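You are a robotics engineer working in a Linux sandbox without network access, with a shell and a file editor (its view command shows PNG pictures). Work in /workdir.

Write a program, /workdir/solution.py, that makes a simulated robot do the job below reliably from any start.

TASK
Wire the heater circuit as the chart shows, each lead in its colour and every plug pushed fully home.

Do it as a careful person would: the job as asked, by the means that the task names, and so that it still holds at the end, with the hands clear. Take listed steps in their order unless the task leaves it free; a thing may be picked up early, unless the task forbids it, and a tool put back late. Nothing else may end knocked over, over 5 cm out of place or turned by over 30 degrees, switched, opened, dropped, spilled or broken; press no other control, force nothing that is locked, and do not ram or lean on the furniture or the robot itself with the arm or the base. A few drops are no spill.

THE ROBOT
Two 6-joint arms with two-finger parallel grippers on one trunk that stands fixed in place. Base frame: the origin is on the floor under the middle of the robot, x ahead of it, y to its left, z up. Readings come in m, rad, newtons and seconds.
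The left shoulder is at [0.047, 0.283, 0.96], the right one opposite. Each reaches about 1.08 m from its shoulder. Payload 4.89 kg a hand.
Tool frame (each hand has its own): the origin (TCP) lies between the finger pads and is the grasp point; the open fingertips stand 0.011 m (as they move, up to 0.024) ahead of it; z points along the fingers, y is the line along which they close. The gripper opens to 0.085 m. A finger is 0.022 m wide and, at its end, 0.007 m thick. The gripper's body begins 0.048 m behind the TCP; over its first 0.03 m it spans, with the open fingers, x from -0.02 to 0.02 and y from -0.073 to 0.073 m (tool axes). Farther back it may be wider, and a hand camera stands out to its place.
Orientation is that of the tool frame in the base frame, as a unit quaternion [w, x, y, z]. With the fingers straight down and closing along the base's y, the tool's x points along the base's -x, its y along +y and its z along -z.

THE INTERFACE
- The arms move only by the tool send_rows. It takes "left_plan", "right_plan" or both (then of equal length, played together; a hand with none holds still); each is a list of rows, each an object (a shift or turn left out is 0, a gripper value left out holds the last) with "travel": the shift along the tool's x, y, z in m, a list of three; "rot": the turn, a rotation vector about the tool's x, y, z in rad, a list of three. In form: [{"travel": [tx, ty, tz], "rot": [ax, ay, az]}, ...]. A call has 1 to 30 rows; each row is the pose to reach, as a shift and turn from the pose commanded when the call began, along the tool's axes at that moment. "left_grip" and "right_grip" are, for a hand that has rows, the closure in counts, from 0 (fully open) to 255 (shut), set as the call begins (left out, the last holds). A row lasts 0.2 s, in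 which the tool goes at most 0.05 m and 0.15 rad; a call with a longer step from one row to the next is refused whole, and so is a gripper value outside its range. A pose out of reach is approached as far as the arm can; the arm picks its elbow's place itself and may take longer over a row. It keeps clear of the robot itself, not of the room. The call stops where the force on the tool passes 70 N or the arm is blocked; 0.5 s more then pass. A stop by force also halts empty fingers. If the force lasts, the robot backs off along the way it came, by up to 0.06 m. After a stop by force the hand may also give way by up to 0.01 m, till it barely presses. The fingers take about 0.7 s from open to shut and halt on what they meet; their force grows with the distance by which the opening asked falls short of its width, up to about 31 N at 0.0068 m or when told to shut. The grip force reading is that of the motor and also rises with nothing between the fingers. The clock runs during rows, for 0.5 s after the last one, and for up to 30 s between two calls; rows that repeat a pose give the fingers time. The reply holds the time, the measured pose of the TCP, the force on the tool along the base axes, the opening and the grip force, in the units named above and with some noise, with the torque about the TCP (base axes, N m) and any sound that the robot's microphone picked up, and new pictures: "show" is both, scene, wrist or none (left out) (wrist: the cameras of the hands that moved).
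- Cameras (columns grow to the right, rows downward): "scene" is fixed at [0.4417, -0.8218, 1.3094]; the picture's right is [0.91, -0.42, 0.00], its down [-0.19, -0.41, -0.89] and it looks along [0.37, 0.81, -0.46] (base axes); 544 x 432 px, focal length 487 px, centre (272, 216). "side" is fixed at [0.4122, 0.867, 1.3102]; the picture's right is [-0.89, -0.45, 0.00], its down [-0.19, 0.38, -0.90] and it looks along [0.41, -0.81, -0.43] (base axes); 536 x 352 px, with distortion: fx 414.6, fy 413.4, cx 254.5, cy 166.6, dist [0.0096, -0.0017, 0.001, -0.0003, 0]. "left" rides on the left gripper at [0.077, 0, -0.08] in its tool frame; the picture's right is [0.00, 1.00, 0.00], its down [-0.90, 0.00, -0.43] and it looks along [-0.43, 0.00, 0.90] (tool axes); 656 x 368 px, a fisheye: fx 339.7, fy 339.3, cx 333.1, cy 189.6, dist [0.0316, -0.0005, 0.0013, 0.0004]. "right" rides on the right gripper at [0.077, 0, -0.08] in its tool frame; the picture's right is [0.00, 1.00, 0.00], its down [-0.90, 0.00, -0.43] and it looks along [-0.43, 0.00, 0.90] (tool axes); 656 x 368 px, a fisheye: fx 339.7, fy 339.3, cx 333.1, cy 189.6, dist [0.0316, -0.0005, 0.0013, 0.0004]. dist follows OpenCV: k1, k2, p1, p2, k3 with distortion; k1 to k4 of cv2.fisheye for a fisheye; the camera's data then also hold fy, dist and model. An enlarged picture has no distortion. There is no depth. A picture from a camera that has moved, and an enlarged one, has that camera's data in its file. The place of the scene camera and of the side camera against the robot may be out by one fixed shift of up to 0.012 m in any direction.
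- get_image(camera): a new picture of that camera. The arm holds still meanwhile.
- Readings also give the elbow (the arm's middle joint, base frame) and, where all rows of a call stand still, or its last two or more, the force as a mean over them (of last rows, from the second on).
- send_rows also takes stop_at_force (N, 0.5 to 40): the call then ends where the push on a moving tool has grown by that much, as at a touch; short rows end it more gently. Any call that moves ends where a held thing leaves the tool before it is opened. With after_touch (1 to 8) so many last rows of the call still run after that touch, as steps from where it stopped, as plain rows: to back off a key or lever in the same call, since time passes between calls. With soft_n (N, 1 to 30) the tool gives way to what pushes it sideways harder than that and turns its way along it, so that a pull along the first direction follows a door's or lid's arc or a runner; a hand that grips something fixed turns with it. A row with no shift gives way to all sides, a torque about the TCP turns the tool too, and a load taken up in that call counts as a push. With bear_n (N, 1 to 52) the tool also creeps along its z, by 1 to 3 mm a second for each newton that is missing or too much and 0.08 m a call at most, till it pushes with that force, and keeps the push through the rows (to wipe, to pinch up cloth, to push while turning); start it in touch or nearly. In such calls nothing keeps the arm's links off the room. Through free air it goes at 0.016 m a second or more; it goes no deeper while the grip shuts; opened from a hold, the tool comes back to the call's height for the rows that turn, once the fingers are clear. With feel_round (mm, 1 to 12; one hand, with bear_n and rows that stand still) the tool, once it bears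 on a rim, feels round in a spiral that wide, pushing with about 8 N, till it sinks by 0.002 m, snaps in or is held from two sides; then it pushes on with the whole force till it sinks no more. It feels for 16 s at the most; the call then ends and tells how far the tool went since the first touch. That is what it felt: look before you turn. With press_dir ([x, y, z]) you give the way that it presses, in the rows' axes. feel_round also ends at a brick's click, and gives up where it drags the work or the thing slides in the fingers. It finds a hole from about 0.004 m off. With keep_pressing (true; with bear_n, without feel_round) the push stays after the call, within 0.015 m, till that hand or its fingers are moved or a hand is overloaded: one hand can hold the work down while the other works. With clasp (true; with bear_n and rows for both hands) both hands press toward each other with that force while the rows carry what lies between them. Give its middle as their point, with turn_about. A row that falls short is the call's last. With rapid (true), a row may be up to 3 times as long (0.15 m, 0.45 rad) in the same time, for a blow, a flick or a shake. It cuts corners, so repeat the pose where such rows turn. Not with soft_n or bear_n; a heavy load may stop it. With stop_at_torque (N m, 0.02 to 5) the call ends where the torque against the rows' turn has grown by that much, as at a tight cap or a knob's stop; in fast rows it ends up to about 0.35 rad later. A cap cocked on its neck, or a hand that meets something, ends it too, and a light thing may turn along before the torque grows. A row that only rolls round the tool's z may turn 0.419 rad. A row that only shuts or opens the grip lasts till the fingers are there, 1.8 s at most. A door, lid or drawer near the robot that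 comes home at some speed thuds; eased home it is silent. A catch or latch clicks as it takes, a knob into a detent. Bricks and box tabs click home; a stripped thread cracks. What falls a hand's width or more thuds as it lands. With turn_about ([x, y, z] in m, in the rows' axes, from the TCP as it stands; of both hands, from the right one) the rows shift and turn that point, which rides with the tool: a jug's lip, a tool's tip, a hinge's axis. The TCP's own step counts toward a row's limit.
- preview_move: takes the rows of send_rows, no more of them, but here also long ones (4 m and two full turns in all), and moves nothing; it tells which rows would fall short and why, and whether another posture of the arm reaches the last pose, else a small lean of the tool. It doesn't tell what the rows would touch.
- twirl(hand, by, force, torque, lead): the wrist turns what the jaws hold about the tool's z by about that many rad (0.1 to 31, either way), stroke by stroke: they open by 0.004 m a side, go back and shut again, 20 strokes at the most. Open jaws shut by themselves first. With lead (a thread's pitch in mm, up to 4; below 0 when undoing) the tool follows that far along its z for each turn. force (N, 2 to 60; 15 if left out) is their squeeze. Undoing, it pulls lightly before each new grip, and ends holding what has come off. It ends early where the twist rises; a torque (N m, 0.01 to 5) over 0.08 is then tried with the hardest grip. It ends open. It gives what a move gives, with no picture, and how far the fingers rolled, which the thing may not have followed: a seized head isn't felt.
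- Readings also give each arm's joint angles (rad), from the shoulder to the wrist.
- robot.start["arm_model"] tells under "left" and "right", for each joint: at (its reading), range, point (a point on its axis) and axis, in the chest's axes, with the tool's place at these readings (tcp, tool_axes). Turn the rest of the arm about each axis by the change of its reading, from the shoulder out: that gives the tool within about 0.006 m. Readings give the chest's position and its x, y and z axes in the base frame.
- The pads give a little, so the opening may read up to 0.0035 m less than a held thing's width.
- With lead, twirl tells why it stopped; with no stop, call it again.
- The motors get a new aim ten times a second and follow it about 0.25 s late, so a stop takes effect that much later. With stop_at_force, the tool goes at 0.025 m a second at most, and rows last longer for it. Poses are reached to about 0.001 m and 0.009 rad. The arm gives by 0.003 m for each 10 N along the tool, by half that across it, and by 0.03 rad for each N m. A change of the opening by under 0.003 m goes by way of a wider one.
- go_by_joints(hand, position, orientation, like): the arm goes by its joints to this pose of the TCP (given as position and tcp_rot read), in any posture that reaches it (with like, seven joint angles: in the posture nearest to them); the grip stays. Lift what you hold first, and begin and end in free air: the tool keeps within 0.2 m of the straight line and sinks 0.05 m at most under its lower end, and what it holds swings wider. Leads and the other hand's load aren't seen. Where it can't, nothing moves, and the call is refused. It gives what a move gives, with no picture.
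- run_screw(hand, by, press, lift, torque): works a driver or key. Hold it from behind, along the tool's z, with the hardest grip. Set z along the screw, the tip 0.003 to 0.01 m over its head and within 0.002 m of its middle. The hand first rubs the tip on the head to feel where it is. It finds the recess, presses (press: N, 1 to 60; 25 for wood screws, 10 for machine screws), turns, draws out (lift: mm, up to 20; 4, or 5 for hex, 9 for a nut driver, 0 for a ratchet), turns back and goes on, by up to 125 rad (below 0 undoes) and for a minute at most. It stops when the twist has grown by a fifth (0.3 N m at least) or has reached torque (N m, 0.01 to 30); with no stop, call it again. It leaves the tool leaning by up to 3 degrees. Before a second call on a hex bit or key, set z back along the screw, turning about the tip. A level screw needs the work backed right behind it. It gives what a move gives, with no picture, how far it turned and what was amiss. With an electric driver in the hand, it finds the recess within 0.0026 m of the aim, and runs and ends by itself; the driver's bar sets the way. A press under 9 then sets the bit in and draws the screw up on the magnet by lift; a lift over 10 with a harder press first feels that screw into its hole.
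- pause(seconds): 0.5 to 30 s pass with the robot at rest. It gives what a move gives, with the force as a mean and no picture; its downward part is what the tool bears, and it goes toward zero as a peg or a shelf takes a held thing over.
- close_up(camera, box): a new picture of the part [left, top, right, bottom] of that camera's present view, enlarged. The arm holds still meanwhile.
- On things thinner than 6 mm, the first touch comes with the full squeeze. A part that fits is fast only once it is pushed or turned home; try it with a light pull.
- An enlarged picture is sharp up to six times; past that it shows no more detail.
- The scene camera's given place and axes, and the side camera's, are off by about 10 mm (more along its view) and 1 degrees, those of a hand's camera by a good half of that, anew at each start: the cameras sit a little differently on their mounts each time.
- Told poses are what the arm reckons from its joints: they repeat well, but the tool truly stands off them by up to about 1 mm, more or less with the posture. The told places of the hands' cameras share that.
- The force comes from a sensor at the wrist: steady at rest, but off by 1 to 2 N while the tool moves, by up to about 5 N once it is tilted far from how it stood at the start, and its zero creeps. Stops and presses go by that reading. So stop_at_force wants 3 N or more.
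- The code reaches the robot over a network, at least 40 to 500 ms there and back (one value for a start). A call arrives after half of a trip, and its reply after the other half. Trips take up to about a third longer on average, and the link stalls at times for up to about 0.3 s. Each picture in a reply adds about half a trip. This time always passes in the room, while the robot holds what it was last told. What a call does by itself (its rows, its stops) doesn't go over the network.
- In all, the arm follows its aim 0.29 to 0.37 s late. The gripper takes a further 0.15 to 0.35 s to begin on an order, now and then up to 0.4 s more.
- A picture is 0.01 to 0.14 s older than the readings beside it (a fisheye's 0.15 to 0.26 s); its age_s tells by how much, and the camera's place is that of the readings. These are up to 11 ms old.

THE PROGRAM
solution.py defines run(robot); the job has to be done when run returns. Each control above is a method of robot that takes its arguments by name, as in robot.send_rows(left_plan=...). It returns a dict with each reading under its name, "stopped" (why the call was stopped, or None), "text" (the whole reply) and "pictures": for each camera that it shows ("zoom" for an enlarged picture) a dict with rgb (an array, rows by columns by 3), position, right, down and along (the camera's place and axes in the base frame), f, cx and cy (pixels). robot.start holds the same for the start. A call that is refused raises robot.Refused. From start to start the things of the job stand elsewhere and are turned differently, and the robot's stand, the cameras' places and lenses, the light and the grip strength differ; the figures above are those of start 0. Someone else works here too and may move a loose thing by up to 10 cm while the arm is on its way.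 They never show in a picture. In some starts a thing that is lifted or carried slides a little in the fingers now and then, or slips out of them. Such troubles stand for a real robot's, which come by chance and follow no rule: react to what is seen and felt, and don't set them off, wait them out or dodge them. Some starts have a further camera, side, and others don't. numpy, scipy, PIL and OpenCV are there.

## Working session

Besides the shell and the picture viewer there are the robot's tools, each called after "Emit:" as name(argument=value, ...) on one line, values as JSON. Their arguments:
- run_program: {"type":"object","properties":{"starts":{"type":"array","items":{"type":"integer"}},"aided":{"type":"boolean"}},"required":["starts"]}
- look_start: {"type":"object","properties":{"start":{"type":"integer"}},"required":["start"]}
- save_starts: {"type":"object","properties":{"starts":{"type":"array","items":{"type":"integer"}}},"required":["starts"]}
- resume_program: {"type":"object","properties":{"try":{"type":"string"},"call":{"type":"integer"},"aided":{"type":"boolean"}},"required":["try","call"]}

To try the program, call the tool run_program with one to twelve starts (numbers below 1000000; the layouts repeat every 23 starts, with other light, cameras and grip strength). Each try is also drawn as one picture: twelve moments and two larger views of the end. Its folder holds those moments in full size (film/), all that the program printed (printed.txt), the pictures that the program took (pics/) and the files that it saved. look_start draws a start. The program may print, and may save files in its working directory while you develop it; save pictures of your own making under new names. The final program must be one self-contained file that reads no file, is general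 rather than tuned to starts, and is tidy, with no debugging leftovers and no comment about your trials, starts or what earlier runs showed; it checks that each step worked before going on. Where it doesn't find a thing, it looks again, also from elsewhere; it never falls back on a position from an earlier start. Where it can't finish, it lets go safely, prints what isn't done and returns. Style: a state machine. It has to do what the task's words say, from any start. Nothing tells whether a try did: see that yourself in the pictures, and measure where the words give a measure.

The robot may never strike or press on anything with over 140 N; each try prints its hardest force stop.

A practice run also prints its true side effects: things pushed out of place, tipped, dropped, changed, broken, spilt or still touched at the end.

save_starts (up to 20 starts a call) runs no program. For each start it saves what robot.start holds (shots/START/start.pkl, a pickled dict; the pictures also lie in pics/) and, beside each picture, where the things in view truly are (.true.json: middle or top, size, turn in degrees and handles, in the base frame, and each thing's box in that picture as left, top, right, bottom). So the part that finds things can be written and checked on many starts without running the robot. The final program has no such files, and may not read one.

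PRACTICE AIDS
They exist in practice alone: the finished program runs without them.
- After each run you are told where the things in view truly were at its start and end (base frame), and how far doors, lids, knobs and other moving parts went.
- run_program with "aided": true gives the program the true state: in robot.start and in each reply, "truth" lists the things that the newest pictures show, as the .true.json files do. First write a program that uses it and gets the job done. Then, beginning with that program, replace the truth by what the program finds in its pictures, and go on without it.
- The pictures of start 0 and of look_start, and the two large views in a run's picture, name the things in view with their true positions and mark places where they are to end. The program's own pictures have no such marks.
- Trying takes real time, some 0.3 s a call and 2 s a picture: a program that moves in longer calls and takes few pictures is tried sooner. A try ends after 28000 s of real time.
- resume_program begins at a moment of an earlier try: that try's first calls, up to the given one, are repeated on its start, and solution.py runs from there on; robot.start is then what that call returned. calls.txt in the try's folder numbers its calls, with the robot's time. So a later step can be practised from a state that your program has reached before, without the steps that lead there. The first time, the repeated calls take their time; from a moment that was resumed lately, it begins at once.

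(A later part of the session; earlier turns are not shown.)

```bash
cd /workdir && cat src/00_head.py src/10_geometry.py src/20_sockets.py
```

```text
"""Wires the heater circuit: five leads, ten plugs, one plug at a time.

The hand cameras find the sockets, which also serve to calibrate them. Before
each plug the bench is surveyed anew; the plug is taken by its barrel, measured
in the fingers, pushed home against a set force and checked in a close view.
Units are metres, radians, newtons and seconds, in the robot's base frame.
"""
import itertools
import math
from dataclasses import dataclass, replace

import cv2
import numpy as np
from scipy import ndimage, optimize
from scipy.spatial.transform import Rotation

HANDS = ("left", "right")
SIDE = {"left": 1.0, "right": -1.0}
COLOURS = ("red", "black", "yellow", "blue")
UP = np.array([0.0, 0.0, 1.0])

# The sockets from the robot's left to its right, with the colours of their discs.
SOCKETS = (("supply -", "black"), ("supply +", "red"),
           ("ammeter +", "red"), ("ammeter -", "black"),
           ("heater +", "red"), ("heater -", "black"),
           ("heater V+", "yellow"), ("heater V-", "blue"),
           ("voltmeter +", "red"), ("voltmeter -", "black"))
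# The chart: each lead's colour and the two sockets that it joins.
CHART = (("black", 0, 5), ("red", 1, 2), ("red", 3, 4), ("yellow", 6, 8), ("blue", 7, 9))
LEAD_COLOUR = {socket: colour for colour, *pair in CHART for socket in pair}
# The cases and the heater's block: the outer sockets under each, how far it reaches past
# them to the left and right, how far it stands back from the panel, and its height.
CASES = ((0, 1, 0.108, 0.024, 0.0, 0.122), (2, 3, 0.033, 0.033, 0.0, 0.137),
         (4, 7, 0.033, 0.033, 0.0, 0.082), (4, 7, -0.01, -0.01, 0.015, 0.17),
         (8, 9, 0.033, 0.033, 0.0, 0.137))
DISC_RADIUS, RING_RADIUS, HOLE_RADIUS = 0.0105, 0.00315, 0.0025
SOCKET_HEIGHT = 0.045

# A plug along its axis, measured from its middle.
PIN_TIP, BARREL_FRONT, BARREL_BACK, SLEEVE_END = 0.028, 0.010, -0.018, -0.028
PIN_RADIUS, BARREL_RADIUS, CABLE_RADIUS = 0.002, 0.0058, 0.002
# The widest gap between barrel and panel at which a plug counts as home.
HOME_GAP = 0.0007


# ---------------------------------------------------------------- geometry

def unit(v):
    v = np.asarray(v, float)
    return v / np.linalg.norm(v, axis=-1, keepdims=True)


def turn(vector):
    return Rotation.from_rotvec(vector).as_matrix()


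def heading(yaw, pitch=0.0):
    return np.array([math.cos(yaw) * math.cos(pitch), math.sin(yaw) * math.cos(pitch),
                     math.sin(pitch)])


def wrap(angle):
    return (angle + math.pi) % math.tau - math.pi


def hand_axes(yaw, lean):
    """Fingers down and closing across the heading yaw, their tips leaning that way."""
    return turn(yaw * UP) @ turn([0, -lean, 0]) @ np.diag([-1.0, 1.0, -1.0])


def box_points(low, high, spacing):
    """A lattice of points that fills a box."""
    ranges = [np.linspace(a, b, math.ceil((b - a) / spacing) + 1) for a, b in zip(low, high)]
    return np.stack(np.meshgrid(*ranges, indexing="ij"), -1).reshape(-1, 3)


def box_distance(points, boxes):
    """Each point's distance from the nearest of some boxes, below zero inside one."""
    least = np.full(points.shape[:-1], np.inf)
    for low, high in boxes:
        out = np.maximum(low - points, points - high)
        least = np.minimum(least, np.linalg.norm(np.maximum(out, 0), axis=-1) + np.minimum(out.max(-1), 0))
    return least


def plan_distance(points, others):
    """Each point's distance from the nearest of some others, as seen from above."""
    return np.linalg.norm(points[:, None, :2] - others[:, :2], axis=2).min(1, initial=np.inf)


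def ramp(value, zero, one):
    return np.clip((value - zero) / (one - zero), 0, 1)


class View:
    """A picture with its camera. The columns of axes are right, down and along."""

    def __init__(self, picture):
        self.rgb = np.asarray(picture["rgb"])
        self.told_origin = np.array(picture["position"], float)
        self.told_axes = Rotation.from_matrix(
            np.array([picture[k] for k in ("right", "down", "along")], float).T).as_matrix()
        self.origin, self.axes = self.told_origin, self.told_axes
        self.focal = np.array([picture["f"], picture.get("fy", picture["f"])], float)
        self.centre = np.array([picture["cx"], picture["cy"]], float) - 0.5
        self.fisheye = np.array(picture["dist"], float) if picture.get("model") == "fisheye" else None
        self.size = np.array(self.rgb.shape[1::-1])

    def correct(self, error):
        """Applies a mounting error: a shift and a turn in the camera's own axes."""
        self.origin = self.told_origin + self.told_axes @ error[:3]
        self.axes = self.told_axes @ turn(error[3:])
        return self

    def stretch(self, angle):
        k, a = self.fisheye, angle * angle
        return 1 + a * (k[0] + a * (k[1] + a * (k[2] + a * k[3])))

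    def project(self, points):
        q = (np.asarray(points) - self.origin) @ self.axes
        if self.fisheye is None:
            scale = 1 / np.maximum(q[..., 2], 1e-4)
        else:
            radius = np.hypot(q[..., 0], q[..., 1]) + 1e-9
            angle = np.arctan2(radius, q[..., 2])
            scale = angle * self.stretch(angle) / radius
        return q[..., :2] * scale[..., None] * self.focal + self.centre

    def rays(self, pixels):
        xy = (np.asarray(pixels, float) - self.centre) / self.focal
        along = np.ones(xy.shape[:-1])
        if self.fisheye is not None:
            radius = np.linalg.norm(xy, axis=-1) + 1e-9
            angle = radius
            for _ in range(8):
                angle = radius / self.stretch(angle)
            xy, along = xy * (np.sin(angle) / radius)[..., None], np.cos(angle)
        return unit(np.concatenate([xy, along[..., None]], -1)) @ self.axes.T

    def shows(self, pixels, margin=1):
        return np.all((pixels >= margin) & (pixels <= self.size - 1 - margin), axis=-1)


def sample(image, pixels):
    """Bilinear values of an image at an array of (column, row) places."""
    flat = np.asarray(pixels, np.float32).reshape(-1, 2)
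    count = len(flat)
    flat = np.concatenate([flat, np.zeros((-count % 1024, 2), np.float32)]).reshape(-1, 1024, 2)
    values = cv2.remap(image, flat, None, cv2.INTER_LINEAR, borderMode=cv2.BORDER_REPLICATE)
    return values.reshape(-1, *image.shape[2:])[:count].reshape(pixels.shape[:-1] + image.shape[2:])


# ---------------------------------------------------------------- sockets

@dataclass
class Disc:
    """A socket's disc as one picture shows it; distance comes from its size."""
    view: View
    colour: str
    pixel: np.ndarray
    distance: float

    @property
    def ray(self):
        return self.view.rays(self.pixel)


def disc_colour(rgb, white):
    r, g, b = rgb / white
    if max(r, g, b) < 0.55 and max(r, g, b) - min(r, g, b) < 0.13:
        return "black"
    if r > 1.6 * max(g, b):
        return "red"
    if b > 1.6 * r and b > 1.2 * g:
        return "blue"
    if min(r, g) > 1.45 * b and g < 1.15 * r:
        return "yellow"
    return None


def circle_on_panel(view, pixels, normal):
    """Fits a circle to an outline that lies on an upright panel at unit distance.

    Returns the way to its centre, its radius and each point's distance from the centre.
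    """
    side = np.cross(UP, normal)
    rays = view.rays(pixels)
    rays = rays / np.maximum(rays @ normal, 1e-3)[:, None]
    xy = np.stack([rays @ side, rays[:, 2]], 1)
    keep = np.ones(len(xy), bool)
    for _ in range(3):
        centre = np.linalg.lstsq(np.c_[2 * xy, np.ones(len(xy))][keep], (xy[keep] ** 2).sum(1),
                                 rcond=None)[0][:2]
        radii = np.linalg.norm(xy - centre, axis=1)
        radius = np.median(radii)
        keep = np.abs(radii - radius) <= 3 * np.median(np.abs(radii - radius))
    return normal + centre[0] * side + centre[1] * UP, radius, radii


def find_discs(view, normal):
    """All round coloured discs on white panels, their rims found to a fraction of a pixel."""
    image = cv2.GaussianBlur(view.rgb.astype(np.float32), (0, 0), 0.7)
    low = image.min(2)
    width = int(view.focal[0] * 0.18) | 1
    panel = cv2.morphologyEx(low, cv2.MORPH_CLOSE, np.ones((width, width), np.uint8))
    outlines, _ = cv2.findContours((low < 0.62 * panel).astype(np.uint8), cv2.RETR_CCOMP,
                                   cv2.CHAIN_APPROX_NONE)
    discs = []
    for outline in outlines:
        rim = outline[:, 0].astype(float)
        if not 16 < len(rim) < 4 * width or cv2.contourArea(outline, True) >= 0:
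            continue
        middle = rim.mean(0)
        spokes = rim - middle
        if not view.shows(middle + 1.3 * spokes).all() or view.rays(middle) @ normal < 0.2:
            continue
        _, radius, radii = circle_on_panel(view, rim, normal)
        white = np.median(sample(image, middle + 1.4 * spokes), 0)
        inside = np.median(sample(image, middle + 0.62 * spokes), 0)
        colour = disc_colour(inside, white)
        if radii.std() > 0.1 * radius or white.min() < 0.7 * white.max() or colour is None:
            continue
        steps = np.linspace(0.7, 1.35, 27)
        share = (sample(low, middle + steps[:, None, None] * spokes) - inside.min()) \
            / (white.min() - inside.min())
        inner = np.clip((0.8 - share) / 0.6, 0, 1).mean(0)
        rim = middle + (steps[0] + inner * (steps[-1] - steps[0]))[:, None] * spokes
        way, radius, _ = circle_on_panel(view, rim, normal)
        discs.append(Disc(view, colour, view.project(view.origin + way),
                          np.linalg.norm(way) * DISC_RADIUS / radius))
    return discs


def find_row(discs):
    """The rough places of all sockets from discs seen in several pictures, or None."""
    discs = [d for d in discs if d.ray[2] < -0.15]
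    if len(discs) < 2 * len(SOCKETS):
        return None
    origins, rays = np.array([d.view.origin for d in discs]), np.array([d.ray for d in discs])
    names = np.array([d.colour for d in discs])
    guesses = origins + rays * np.array([d.distance for d in discs])[:, None]

    def at_height(z):
        spots = origins + rays * ((z - origins[:, 2]) / rays[:, 2])[:, None]
        gaps = np.linalg.norm(spots[:, None] - spots, axis=2)
        return spots, np.where(names[:, None] == names, gaps, np.inf)

    heights = np.median(guesses[:, 2]) + np.arange(-0.04, 0.06, 0.002)
    spots, gaps = at_height(max(heights, key=lambda z: np.exp(-(at_height(z)[1] / 0.012) ** 2).sum()))
    free = np.linalg.norm(spots - guesses, axis=1) < 0.3 * np.linalg.norm(spots - origins, axis=1)
    groups = []
    while free.any():
        near = (gaps < 0.025) & free & free[:, None]
        members = near[near.sum(1).argmax()]
        groups.append((np.median(spots[members], 0), names[members][0], members.sum()))
        free &= ~members
    best = []
    for (a, _, _), (b, _, _) in itertools.combinations(groups, 2):
        if abs(a[1] - b[1]) > 0.2:
            normal = unit(np.cross(a - b, UP))
            line = [g for g in groups if abs((g[0] - a) @ normal) < 0.018]
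            best = max(best, line, key=lambda found: sum(g[2] for g in found))
    best = sorted(sorted(best, key=lambda g: -g[2])[:len(SOCKETS)], key=lambda g: -g[0][1])
    if [g[1] for g in best] != [colour for _, colour in SOCKETS]:
        return None
    return np.array([g[0] for g in best])


def name_discs(discs, places, reach):
    """Pairs each disc with the socket of its colour that its ray passes within reach."""
    named = []
    for disc in discs:
        ways = places - disc.view.origin
        misses = np.linalg.norm(np.cross(ways, disc.ray), axis=1)
        misses[[colour != disc.colour for _, colour in SOCKETS]] = np.inf
        k = int(misses.argmin())
        if misses[k] < reach and abs(disc.distance / np.linalg.norm(ways[k]) - 1) < 0.25:
            named.append((k, disc))
    return named


def calibrate(named, places):
    """Solves for one camera's mounting error and the sockets' places as that hand sees them.

    Returns the error, the places and the typical miss of a ray.
    """
    index = np.array([k for k, _ in named])
    origins = np.array([d.view.told_origin for _, d in named])
    axes = np.array([d.view.told_axes for _, d in named])
    local = np.array([d.ray @ d.view.axes for _, d in named])
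    weights = np.array([0.2 / d.distance for _, d in named])[:, None] ** 2

    def misses(x):
        ways = (places + x[6:].reshape(-1, 3))[index] - origins - axes @ x[:3]
        return np.cross(ways, np.einsum("nij,nj->ni", axes, local @ turn(x[3:6]).T)) * weights

    def residuals(x):
        return np.r_[misses(x).ravel() / 0.0004, x[:3] / 0.02, x[3:6] / 0.05, x[6:] / 0.05]

    x = optimize.least_squares(residuals, np.zeros(6 + places.size), loss="soft_l1",
                               x_scale=0.001).x
    return x[:6], places + x[6:].reshape(-1, 3), np.median(np.linalg.norm(misses(x), axis=1))


class Row:
    """The instruments: sockets, the way into them, the cases and the bench under them."""

    def __init__(self, places):
        self.places = places
        self.middle = places.mean(0)
        along = np.linalg.svd((places - self.middle)[:, :2])[2][0]
        self.left = np.r_[along * np.sign(along[1]), 0.0]
        self.inward = np.cross(self.left, UP)
        self.yaw = math.atan2(self.inward[1], self.inward[0])
        self.bench = self.middle[2] - SOCKET_HEIGHT
        self.frame = np.array([self.inward, self.left, UP]).T
        local = self.local(places)
        self.boxes = [(np.array([local[a:b + 1, 0].mean() + back, local[b, 1] - right, -0.1]),
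                       np.array([0.15, local[a, 1] + left, height - SOCKET_HEIGHT]))
                      for a, b, left, right, back, height in CASES]

    def local(self, points):
        return (points - self.middle) @ self.frame

    def place(self, x, y, height):
        """Base coordinates from: the way in from the panels, to the left, up from the bench."""
        return self.middle + np.stack(np.broadcast_arrays(x, y, height - SOCKET_HEIGHT), -1) @ self.frame.T

    def behind_panels(self, points, margin):
        """Whether points lie in or between the cases, or within a margin of them."""
        q = self.local(points)
        return (q[..., 0] > -margin) & (q[..., 1] < self.boxes[0][1][1] + margin) \
            & (q[..., 1] > self.boxes[-1][0][1] - margin)

    def clearance(self, points):
        """Each point's distance from the nearest case, below zero inside one."""
        return box_distance(self.local(points), self.boxes)
```

```bash
cd /workdir && cat src/30_survey.py src/35_fit.py
```

```text
# ---------------------------------------------------------------- survey of the leads

CELL, STRIDE = 0.002, 0.004
LEVELS = np.arange(-0.018, 0.060, 0.004)
PLUG_LEVEL = int(np.abs(LEVELS - BARREL_RADIUS).argmin())
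CABLE_LENGTH = {"red": 0.26, "black": 0.385, "yellow": 0.26, "blue": 0.26}
BODY_STATIONS = np.arange(SLEEVE_END, PIN_TIP, 0.004)
BODY_RADII = np.interp(BODY_STATIONS, [SLEEVE_END, BARREL_BACK, BARREL_FRONT, BARREL_FRONT + 0.001],
                       [0.003, BARREL_RADIUS, BARREL_RADIUS, PIN_RADIUS])


@dataclass(eq=False)
class Plug:
    """A plug: its middle, the way its pin points, and its cable as far as it was traced.

    One that is in a socket has a gap to the panel; its mate is the lead's other end.
    """
    colour: str
    middle: np.ndarray
    yaw: float
    pitch: float = 0.0
    score: float = 1.0
    socket: int = None
    gap: float = 0.0
    mate: "Plug" = None
    cable: np.ndarray = None

    @property
    def axis(self):
        return heading(self.yaw, self.pitch)

    def at(self, along):
        return self.middle + along * self.axis

    @property
    def body(self):
        return self.at(BODY_STATIONS[:, None])

    def near(self, other, reach=0.015):
        return self.colour == other.colour and np.linalg.norm(self.middle - other.middle) < reach


def seated(row, socket, gap=0.0):
    """The plug that belongs in a socket, when it is in there."""
    return Plug(LEAD_COLOUR[socket], row.places[socket] - (BARREL_FRONT + gap) * row.inward, row.yaw,
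                socket=socket, gap=gap)


def bench_colour(view, row):
    x, y = np.meshgrid(np.linspace(-0.24, -0.02, 40), np.linspace(-0.56, 0.56, 120))
    pixels = view.project(row.place(x, y, 0.0)).reshape(-1, 2)
    seen = sample(view.rgb, pixels[view.shows(pixels)]).astype(float)
    green = seen[(seen[:, 1] > seen[:, 0]) & (seen[:, 1] > 0.9 * seen[:, 2])]
    if len(green) < 10:
        green = view.rgb.reshape(-1, 3)
    return np.percentile(green, 60, axis=0)


def colour_shares(view, bench):
    """How much of each lead colour every pixel holds, from 0 (bare bench) to 1."""
    image = cv2.GaussianBlur(view.rgb.astype(np.float32), (0, 0), 0.6)
    r, g, b = cv2.split(image / bench.astype(np.float32))
    high = np.maximum(np.maximum(r, g), b)
    width = int(view.focal[0] * 0.11) | 1
    around = cv2.morphologyEx(np.minimum(high, 1), cv2.MORPH_CLOSE, np.ones((width, width), np.uint8))
    shares = {"red": (r - g - 2 * np.maximum(g - b, 0) - 0.15) / 0.7,
              "black": (0.85 - high / np.maximum(around, 0.6) - np.abs(b - g) * 0.5) / 0.35,
              "yellow": (g - b - np.maximum(r - 1.4 * g, 0) - 0.1) / 0.55,
              "blue": (b - np.maximum(g, r) - 0.06) / 0.42}
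    return np.clip(cv2.merge([shares[c] for c in COLOURS]), 0, 1)


class Survey:
    """What several pictures together tell of the space over the bench.

    A voxel holds a colour if every picture that sees it well shows that colour there.
    """

    def __init__(self, row, views):
        self.row = row
        self.xs, self.ys = np.arange(-0.42, 0.16, CELL), np.arange(-0.66, 0.66, CELL)
        x, y = np.meshgrid(self.xs, self.ys, indexing="ij")
        ground = row.place(x, y, 0.0)
        sharp = [self.sharpness(view, ground) for view in views]
        enough = 0.22 * np.max(sharp, 0)
        self.solid = np.ones((len(LEVELS), *x.shape, len(COLOURS)), np.float32)
        most = np.zeros_like(self.solid)
        counts = np.zeros(self.solid.shape[:3], np.uint8)
        flat, green = np.zeros_like(self.solid[0]), np.zeros(x.shape)
        total = np.full(x.shape, 1e-9)
        for view, quality in zip(views, sharp):
            bench = bench_colour(view, row)
            shares = colour_shares(view, bench)
            wide = cv2.dilate(shares, np.ones((3, 3), np.uint8))
            hidden = np.maximum(wide, 0.8 * wide.max(2, keepdims=True))
            for k, height in enumerate(LEVELS):
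                pixels = self.pixels(view, height)
                used = (cv2.remap(view.clear, pixels, None, cv2.INTER_NEAREST) > 0) & (quality > enough)
                both = cv2.remap(hidden, pixels, None, cv2.INTER_LINEAR)
                self.solid[k][used] = np.minimum(self.solid[k][used], both[used])
                both = cv2.remap(wide, pixels, None, cv2.INTER_LINEAR)
                most[k][used] = np.maximum(most[k][used], both[used])
                counts[k] += used
                if k == PLUG_LEVEL:
                    weight = quality * used
                    flat += cv2.remap(shares, pixels, None, cv2.INTER_LINEAR) * weight[..., None]
                    tint = cv2.remap(view.rgb, pixels, None, cv2.INTER_LINEAR) / bench
                    green += weight * (np.ptp(tint, axis=2) < 0.13 * tint.max(2))
                    total += weight
        self.flat = (flat / total[..., None]).astype(np.float32)
        self.on_bench = self.bench_outline(green / total > 0.5)
        self.margin = (ndimage.distance_transform_edt(self.on_bench) * CELL).astype(np.float32)
        self.solid = np.minimum(self.solid, most)
        self.solid[np.ix_(LEVELS < 0)] *= (self.margin < 0.01)[..., None]
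        self.solid[np.ix_(LEVELS > 0.008)] *= (counts[LEVELS > 0.008] > 1)[..., None]
        self.solid *= ~row.behind_panels(ground, 0.008)[..., None]
        self.flat *= (~row.behind_panels(ground, 0.005) & (self.margin > 0))[..., None]
        self.top = self.solid.max(0)
        self.top[(counts[PLUG_LEVEL] == 0) | (self.margin < 0.006)] += 0.3
        self.plugs = []

    def sharpness(self, view, ground):
        """How finely a picture shows each cell; zero where it doesn't, or a case is in the way."""
        ways = ground - view.origin
        pixels = self.pixels(view, BARREL_RADIUS)
        seen = cv2.remap(view.clear, pixels, None, cv2.INTER_NEAREST) > 0
        cases = np.zeros_like(view.clear)
        for low, high in self.row.boxes:
            low = np.maximum(low, [-1, -1, -SOCKET_HEIGHT])
            corners = self.row.middle + box_points(low, high, 0.02) @ self.row.frame.T
            cv2.fillConvexPoly(cases, cv2.convexHull(view.project(corners).astype(np.int32)), 1)
        seen &= (cv2.remap(cases, pixels, None, cv2.INTER_NEAREST) == 0) | (self.xs < 0)[:, None]
        return seen * (-ways[..., 2] / np.linalg.norm(ways, axis=-1) ** 4)

    def pixels(self, view, height):
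        """Where the cells, raised to a height, lie in a picture."""
        shrink = 5
        xs, ys = (v[:len(v) // shrink * shrink].reshape(-1, shrink).mean(1) for v in (self.xs, self.ys))
        coarse = view.project(self.row.place(*np.meshgrid(xs, ys, indexing="ij"), height))
        return cv2.resize(coarse.astype(np.float32), (len(self.ys), len(self.xs)))

    @staticmethod
    def bench_outline(green):
        labels, _ = ndimage.label(ndimage.binary_opening(green, np.ones((5, 5))))
        sizes = np.bincount(labels.ravel())
        sizes[0] = 0
        cells = np.argwhere((sizes > 0.1 * sizes.max())[labels])[:, ::-1].astype(np.int32)
        outline = np.zeros(green.shape, np.uint8)
        if len(cells):
            cv2.fillConvexPoly(outline, cv2.convexHull(cells), 1)
        return outline > 0

    def cells(self, points):
        """The (column, row) of points in the survey's maps."""
        local = self.row.local(points)
        return np.stack([(local[..., 1] - self.ys[0]) / CELL, (local[..., 0] - self.xs[0]) / CELL], -1)

    def value(self, image, points):
        return sample(np.ascontiguousarray(image), self.cells(points))

    def filled(self, points):
        """How surely each lead colour fills the space at these points."""
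        column, line = np.moveaxis(np.rint(self.cells(points)).astype(int), -1, 0)
        level = np.rint((points[..., 2] - self.row.bench - LEVELS[0]) / 0.004).astype(int)
        inside = (level >= 0) & (level < len(LEVELS))
        return self.solid[np.clip(level, 0, len(LEVELS) - 1), np.clip(line, 0, len(self.xs) - 1),
                          np.clip(column, 0, len(self.ys) - 1)] * inside[..., None]

    def holds(self, socket):
        """Whether a plug of the right colour stands out from a socket."""
        points = self.row.places[socket] - np.arange(0.012, 0.03, 0.002)[:, None] * self.row.inward
        return self.filled(points)[:, COLOURS.index(LEAD_COLOUR[socket])].mean() > 0.5

    def find_plugs(self, colour, image, height, least):
        """Plug shapes in a map, the best first: a barrel with a cable at one end only."""
        lines, columns = np.nonzero(cv2.GaussianBlur(image, (0, 0), 1.5) > 0.55)
        if not len(lines):
            return []
        centres = self.row.place(self.xs[lines], self.ys[columns], height)
        yaws = np.arange(0, math.tau, math.tau / 48)
        scores = []
        for yaw in yaws:
            def strip(start, end, across):
                along = np.arange(start, end + 1e-4, 0.003)[:, None] * heading(yaw)
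                offsets = along + across * heading(yaw + math.pi / 2)
                return self.value(image, centres[:, None] + offsets).mean(1)
            barrel = np.minimum(strip(-0.016, 0.008, 0.0035), strip(-0.016, 0.008, -0.0035))
            flanks = strip(-0.016, 0.008, 0.010) + strip(-0.016, 0.008, -0.010)
            neck = strip(-0.036, -0.027, 0.005) + strip(-0.036, -0.027, -0.005)
            scores.append(barrel - 0.2 * flanks - 0.1 * neck - 0.5 * strip(0.016, 0.026, 0)
                          - 0.35 * (1 - strip(-0.031, -0.019, 0)))
        scores = np.array(scores)
        best, plugs = scores.max(0), []
        while best.max() > least:
            k = best.argmax()
            plug = Plug(colour, centres[k], wrap(yaws[scores[:, k].argmax()]), score=float(best[k]))
            plugs.append(plug)
            offsets = centres - plug.middle
            along = offsets @ plug.axis
            best[(np.abs(along) < 0.032) & (np.linalg.norm(np.cross(offsets, plug.axis), axis=1) < 0.009)] = -1
        return plugs

    def trace(self, plug, others):
        """Follows a plug's cable by a beam search.

        Returns the cost and course of the best way to each other plug, and under None
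        those of the best way of the cable's length, wherever it ends.
        """
        image = np.ascontiguousarray(np.minimum(self.top[..., COLOURS.index(plug.colour)], 1))
        length = CABLE_LENGTH[plug.colour]
        bends = np.array([0, 0.05, -0.05, 0.12, -0.12, 0.24, -0.24, 0.4, -0.4])
        offsets = np.linspace(-0.002, 0.002, 3)[:, None] * heading(plug.yaw + math.pi / 2)
        places = plug.at(SLEEVE_END) + offsets
        yaws, costs = np.full(3, plug.yaw + math.pi), np.zeros(3)
        history, found = [(places, np.zeros(3, int))], {}

        def course(k):
            points = []
            for spots, parents in reversed(history):
                points.append(spots[k])
                k = parents[k]
            return np.array(points[::-1])

        for step in range(1, int(1.15 * length / STRIDE)):
            parents = np.repeat(np.arange(len(yaws)), len(bends))
            bend = np.tile(bends, len(yaws))
            yaws = yaws[parents] + bend
            places = places[parents] + STRIDE * np.stack([np.cos(yaws), np.sin(yaws), 0 * yaws], 1)
            costs = costs[parents] + 1 - self.value(image, places) + 6 * bend ** 2
            order = np.argsort(costs)
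            keys = np.c_[np.rint(places[order, :2] / 0.003), np.rint(yaws[order] / 0.2)] @ [1e7, 1e3, 1]
            keep = order[np.sort(np.unique(keys, return_index=True)[1])[:400]]
            places, yaws, costs = places[keep], yaws[keep], costs[keep]
            history.append((places, parents[keep]))
            if step == int(0.85 * length / STRIDE):
                found[None] = costs[0], course(0)
            if step * STRIDE < 0.7 * length:
                continue
            for other in others:
                gaps = np.linalg.norm((places - other.at(SLEEVE_END))[:, :2], axis=1)
                ends = costs + gaps / 0.003 + 6 * wrap(yaws - other.yaw) ** 2 \
                    + ((step * STRIDE - length) / 0.02) ** 2
                if ends.min() < found.get(other, (np.inf,))[0]:
                    found[other] = ends.min(), course(ends.argmin())
        return found

    def raise_course(self, colour, course):
        """Gives each point of a cable's course the height at which its colour fills the space."""
        points = np.repeat(course[:, None], len(LEVELS), 1)
        points[..., 2] = self.row.bench + LEVELS
        costs = 1 - self.filled(points)[..., COLOURS.index(colour)] + 1.5 * np.abs(LEVELS - CABLE_RADIUS)
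        climb = ((LEVELS[:, None] - LEVELS) / 0.004) ** 2 * 0.15
        totals, choices = costs[0] + np.abs(self.row.bench + LEVELS - course[0, 2]) / 0.004, []
        for cost in costs[1:]:
            choices.append((totals + climb).argmin(1))
            totals = (totals + climb).min(1) + cost
        levels = [totals.argmin()]
        for choice in reversed(choices):
            levels.append(choice[levels[-1]])
        return points[np.arange(len(course)), levels[::-1]]

    def find_leads(self, wired, before):
        """Finds the loose plugs and pairs all plugs by their cables.

        wired maps sockets to their plugs' gaps. Pairs among the plugs of the survey before are favoured.
        """
        for index, colour in enumerate(COLOURS):
            plugs = [seated(self.row, k, gap) for k, gap in wired.items() if LEAD_COLOUR[k] == colour]
            missing = 2 * sum(c == colour for c, _, _ in CHART) - len(plugs)
            image = np.ascontiguousarray(self.flat[..., index])
            plugs += self.find_plugs(colour, image, BARREL_RADIUS, 0.3)[:missing] if missing else []
            ways = {p: self.trace(p, [q for q in plugs if q is not p]) for p in plugs}

            def cost(pair):
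                a, b = pair
                known = any(p.mate and p.near(a) and p.mate.near(b) for p in before)
                return min(ways[a][b][0], ways[b][a][0], 70) - 15 * known

            pairs = list(itertools.combinations(plugs, 2))
            options = [[p] for p in pairs] if len(plugs) < 4 else \
                [[p, q] for p, q in itertools.combinations(pairs, 2) if not set(p) & set(q)]
            for a, b in min(options, key=lambda o: sum(map(cost, o)), default=[]):
                a.mate, b.mate = b, a
            for plug in plugs:
                traced = plug.mate is not None and ways[plug][plug.mate][0] < ways[plug][None][0] + 25
                course = self.raise_course(colour, ways[plug][plug.mate if traced else None][1])
                plug.cable = course[:len(course) // 2 + 1] if traced else course
            self.plugs += plugs


# ---------------------------------------------------------------- close measurements

class Edges:
    """Tells how strong an edge a picture has along given lines in space."""

    def __init__(self, view, blur):
        self.view = view
        image = cv2.GaussianBlur(view.rgb.astype(np.float32), (0, 0), blur)
        level = cv2.GaussianBlur(image.max(2), (0, 0), 4 * blur)[..., None] + 30
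        scale = 0.31 * math.hypot(blur, 1.2)
        self.slopes = [cv2.Sobel(image, -1, *order, scale=scale) / level for order in ((1, 0), (0, 1))]

    def strength(self, points, ways):
        pixels = self.view.project(points)
        along = unit(self.view.project(points + 1e-4 * ways) - pixels + 1e-9)
        slope = sample(self.slopes[0], pixels) * along[..., 1:] - sample(self.slopes[1], pixels) * along[..., :1]
        contrast = np.linalg.norm(slope, axis=-1)
        return contrast / (contrast + 0.25) * self.view.shows(pixels)


def search(scorer, spread, blurs, starts):
    """Finds the offsets that score best, by ever narrower random draws on ever sharper pictures.

    Offsets the size of spread are usual. Every second start skips the most blurred picture.
    Returns the offsets and their score.
    """
    random, scorers, found = np.random.default_rng(0), [scorer(blur) for blur in blurs], []
    for start in range(starts):
        mean, cover, count = np.zeros(len(spread)), np.diag(np.square(spread)) * 2, 2000
        for score in scorers[start % 2:] + scorers[-1:]:
            for _ in range(3):
                draws = random.multivariate_normal(mean, cover, count)
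                scores = score(draws) - 0.004 * np.square(draws / spread).sum(1)
                best = draws[np.argsort(-scores)[:20]]
                mean, cover, count = best.mean(0), 2 * np.cov(best.T), 300
        found.append((scores.max(), start, mean))
    mean = max(found)[2]
    return mean, float(scorers[-1](mean[None])[0])


def plug_lines(eye, held, bare):
    """Points and directions of a plug's edges that are seen from eye, all in the plug's frame.

    The pads hide the barrel's sides while it is held; the pin shows only if it is bare.
    """
    def spoke(angle, radius, along=0.0):
        return np.array([along, radius * math.cos(angle), radius * math.sin(angle)])

    def faces_eye(k):
        return int(spoke(k * math.pi / 4, 1) @ eye > BARREL_RADIUS)

    facing = unit(eye * [0, 1, 1])
    lines, corner = [], BARREL_RADIUS / math.cos(math.pi / 8)
    for k in range(8):
        before, after = (k - 0.5) * math.pi / 4, (k + 0.5) * math.pi / 4
        if faces_eye(k) + faces_eye(k + 1) > held:
            lines.append((spoke(after, corner, BARREL_BACK), spoke(after, corner, BARREL_FRONT), 7))
        if faces_eye(k):
            lines.append((spoke(before, corner, BARREL_FRONT), spoke(after, corner, BARREL_FRONT), 8))
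        if faces_eye(k) or abs(spoke(k * math.pi / 4, 1) @ facing) < 0.8:
            back = BARREL_BACK + 0.0005
            lines.append((spoke(before, corner, back), spoke(after, corner, back), 4))
    around = math.atan2(eye[2], eye[1])
    for side in (around - math.pi / 2, around + math.pi / 2):
        lines.append((spoke(side, 0.0039, BARREL_BACK - 0.002), spoke(side, 0.00275, SLEEVE_END), 8))
        if bare:
            lines.append((spoke(side, PIN_RADIUS, PIN_TIP - 0.009), spoke(side, PIN_RADIUS, PIN_TIP - 0.002), 5))
    for side in (-0.6, 0.0, 0.6) if bare else ():
        lines.append((spoke(around + side - 0.3, PIN_RADIUS, PIN_TIP - 0.0015),
                      spoke(around + side + 0.3, PIN_RADIUS, PIN_TIP - 0.0015), 3))
    points = np.concatenate([a + (np.arange(n)[:, None] + 0.5) / n * (b - a) for a, b, n in lines])
    return points, np.concatenate([[unit(b - a)] * n for a, b, n in lines])


def plug_patches(eye):
    """Points that must show a plug's colour and points around it that must not."""
    across = unit(np.cross([1.0, 0, 0], eye))

    def strips(start, end, *offsets):
        return [[along, 0, 0] + offset * across for along in np.linspace(start, end, 7) for offset in offsets]

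    inside = strips(-0.016, 0.009, -0.004, 0.0, 0.004) + strips(-0.030, -0.018, 0.0)
    outside = strips(-0.016, 0.009, -0.0085, 0.0085) + strips(0.021, 0.027, -0.004, 0.004) \
        + strips(-0.034, -0.027, -0.0055, 0.0055)
    return np.array(inside), np.array(outside)


def fit_plug(view, row, plug, spread, held=False):
    """Moves a plug till it fits a picture, by its edges and, unless it is held, by its colour.

    spread: the doubt along it, to its left, upward, and in its yaw and pitch.
    """
    shares = None if held else colour_shares(view, bench_colour(view, row))[..., COLOURS.index(plug.colour)].copy()
    frame = turn(plug.yaw * UP) @ turn([0, -plug.pitch, 0])
    eye = (view.origin - plug.middle) @ frame
    points, ways = plug_lines(eye, held, plug.socket is None)
    inside, outside = plug_patches(eye)
    per_millimetre = view.focal[0] / np.linalg.norm(eye) / 1000

    def scorer(blur):
        edges = Edges(view, max(blur * per_millimetre, 0.6))

        def score(offsets):
            turns = (frame @ turn(offsets[:, 3:4] * UP) @ turn(offsets[:, 4:5] * [0, -1, 0])).transpose(0, 2, 1)
            middles = (plug.middle + offsets[:, :3] @ frame.T)[:, None]
            total = edges.strength(middles + points @ turns, ways @ turns).mean(1)
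            if not held:
                total += sample(shares, view.project(middles + inside @ turns)).mean(1) \
                    - sample(shares, view.project(middles + outside @ turns)).mean(1)
            return total
        return score

    offsets, score = search(scorer, np.array(spread), (0.7, 0.3, 0.18, 0.1), 6)
    return replace(plug, middle=plug.middle + frame @ offsets[:3], yaw=plug.yaw + offsets[3],
                   pitch=plug.pitch + offsets[4], score=score)


def fit_socket(view, row, place, plugged=False):
    """A socket's place and score.

    An open one is seen between the fingers: its ring and the top and bottom of its disc.
    Of a plugged one, the upper rim of the disc shows.
    """
    if plugged:
        angles, radii = np.linspace(-1.9, 1.9, 60), DISC_RADIUS
    else:
        full, ends = np.arange(0, math.tau, math.tau / 24), np.linspace(-0.45, 0.45, 10)
        angles = np.r_[full, full, ends, ends + math.pi]
        radii = np.repeat([HOLE_RADIUS, RING_RADIUS, DISC_RADIUS], [24, 24, 20])[:, None]
    spokes = np.cos(angles)[:, None] * UP + np.sin(angles)[:, None] * row.left
    per_millimetre = view.focal[0] / np.linalg.norm(place - view.origin) / 1000

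    def scorer(blur):
        edges = Edges(view, blur * per_millimetre)
        return lambda offsets: edges.strength(
            (place + offsets @ row.frame.T)[:, None] + radii * spokes, np.cross(row.inward, spokes)).mean(1)

    offsets, score = search(scorer, np.array([0.001, 0.0015, 0.0003 if plugged else 0.0015]), (0.25, 0.15, 0.1), 2)
    return place + row.frame @ offsets, score
```

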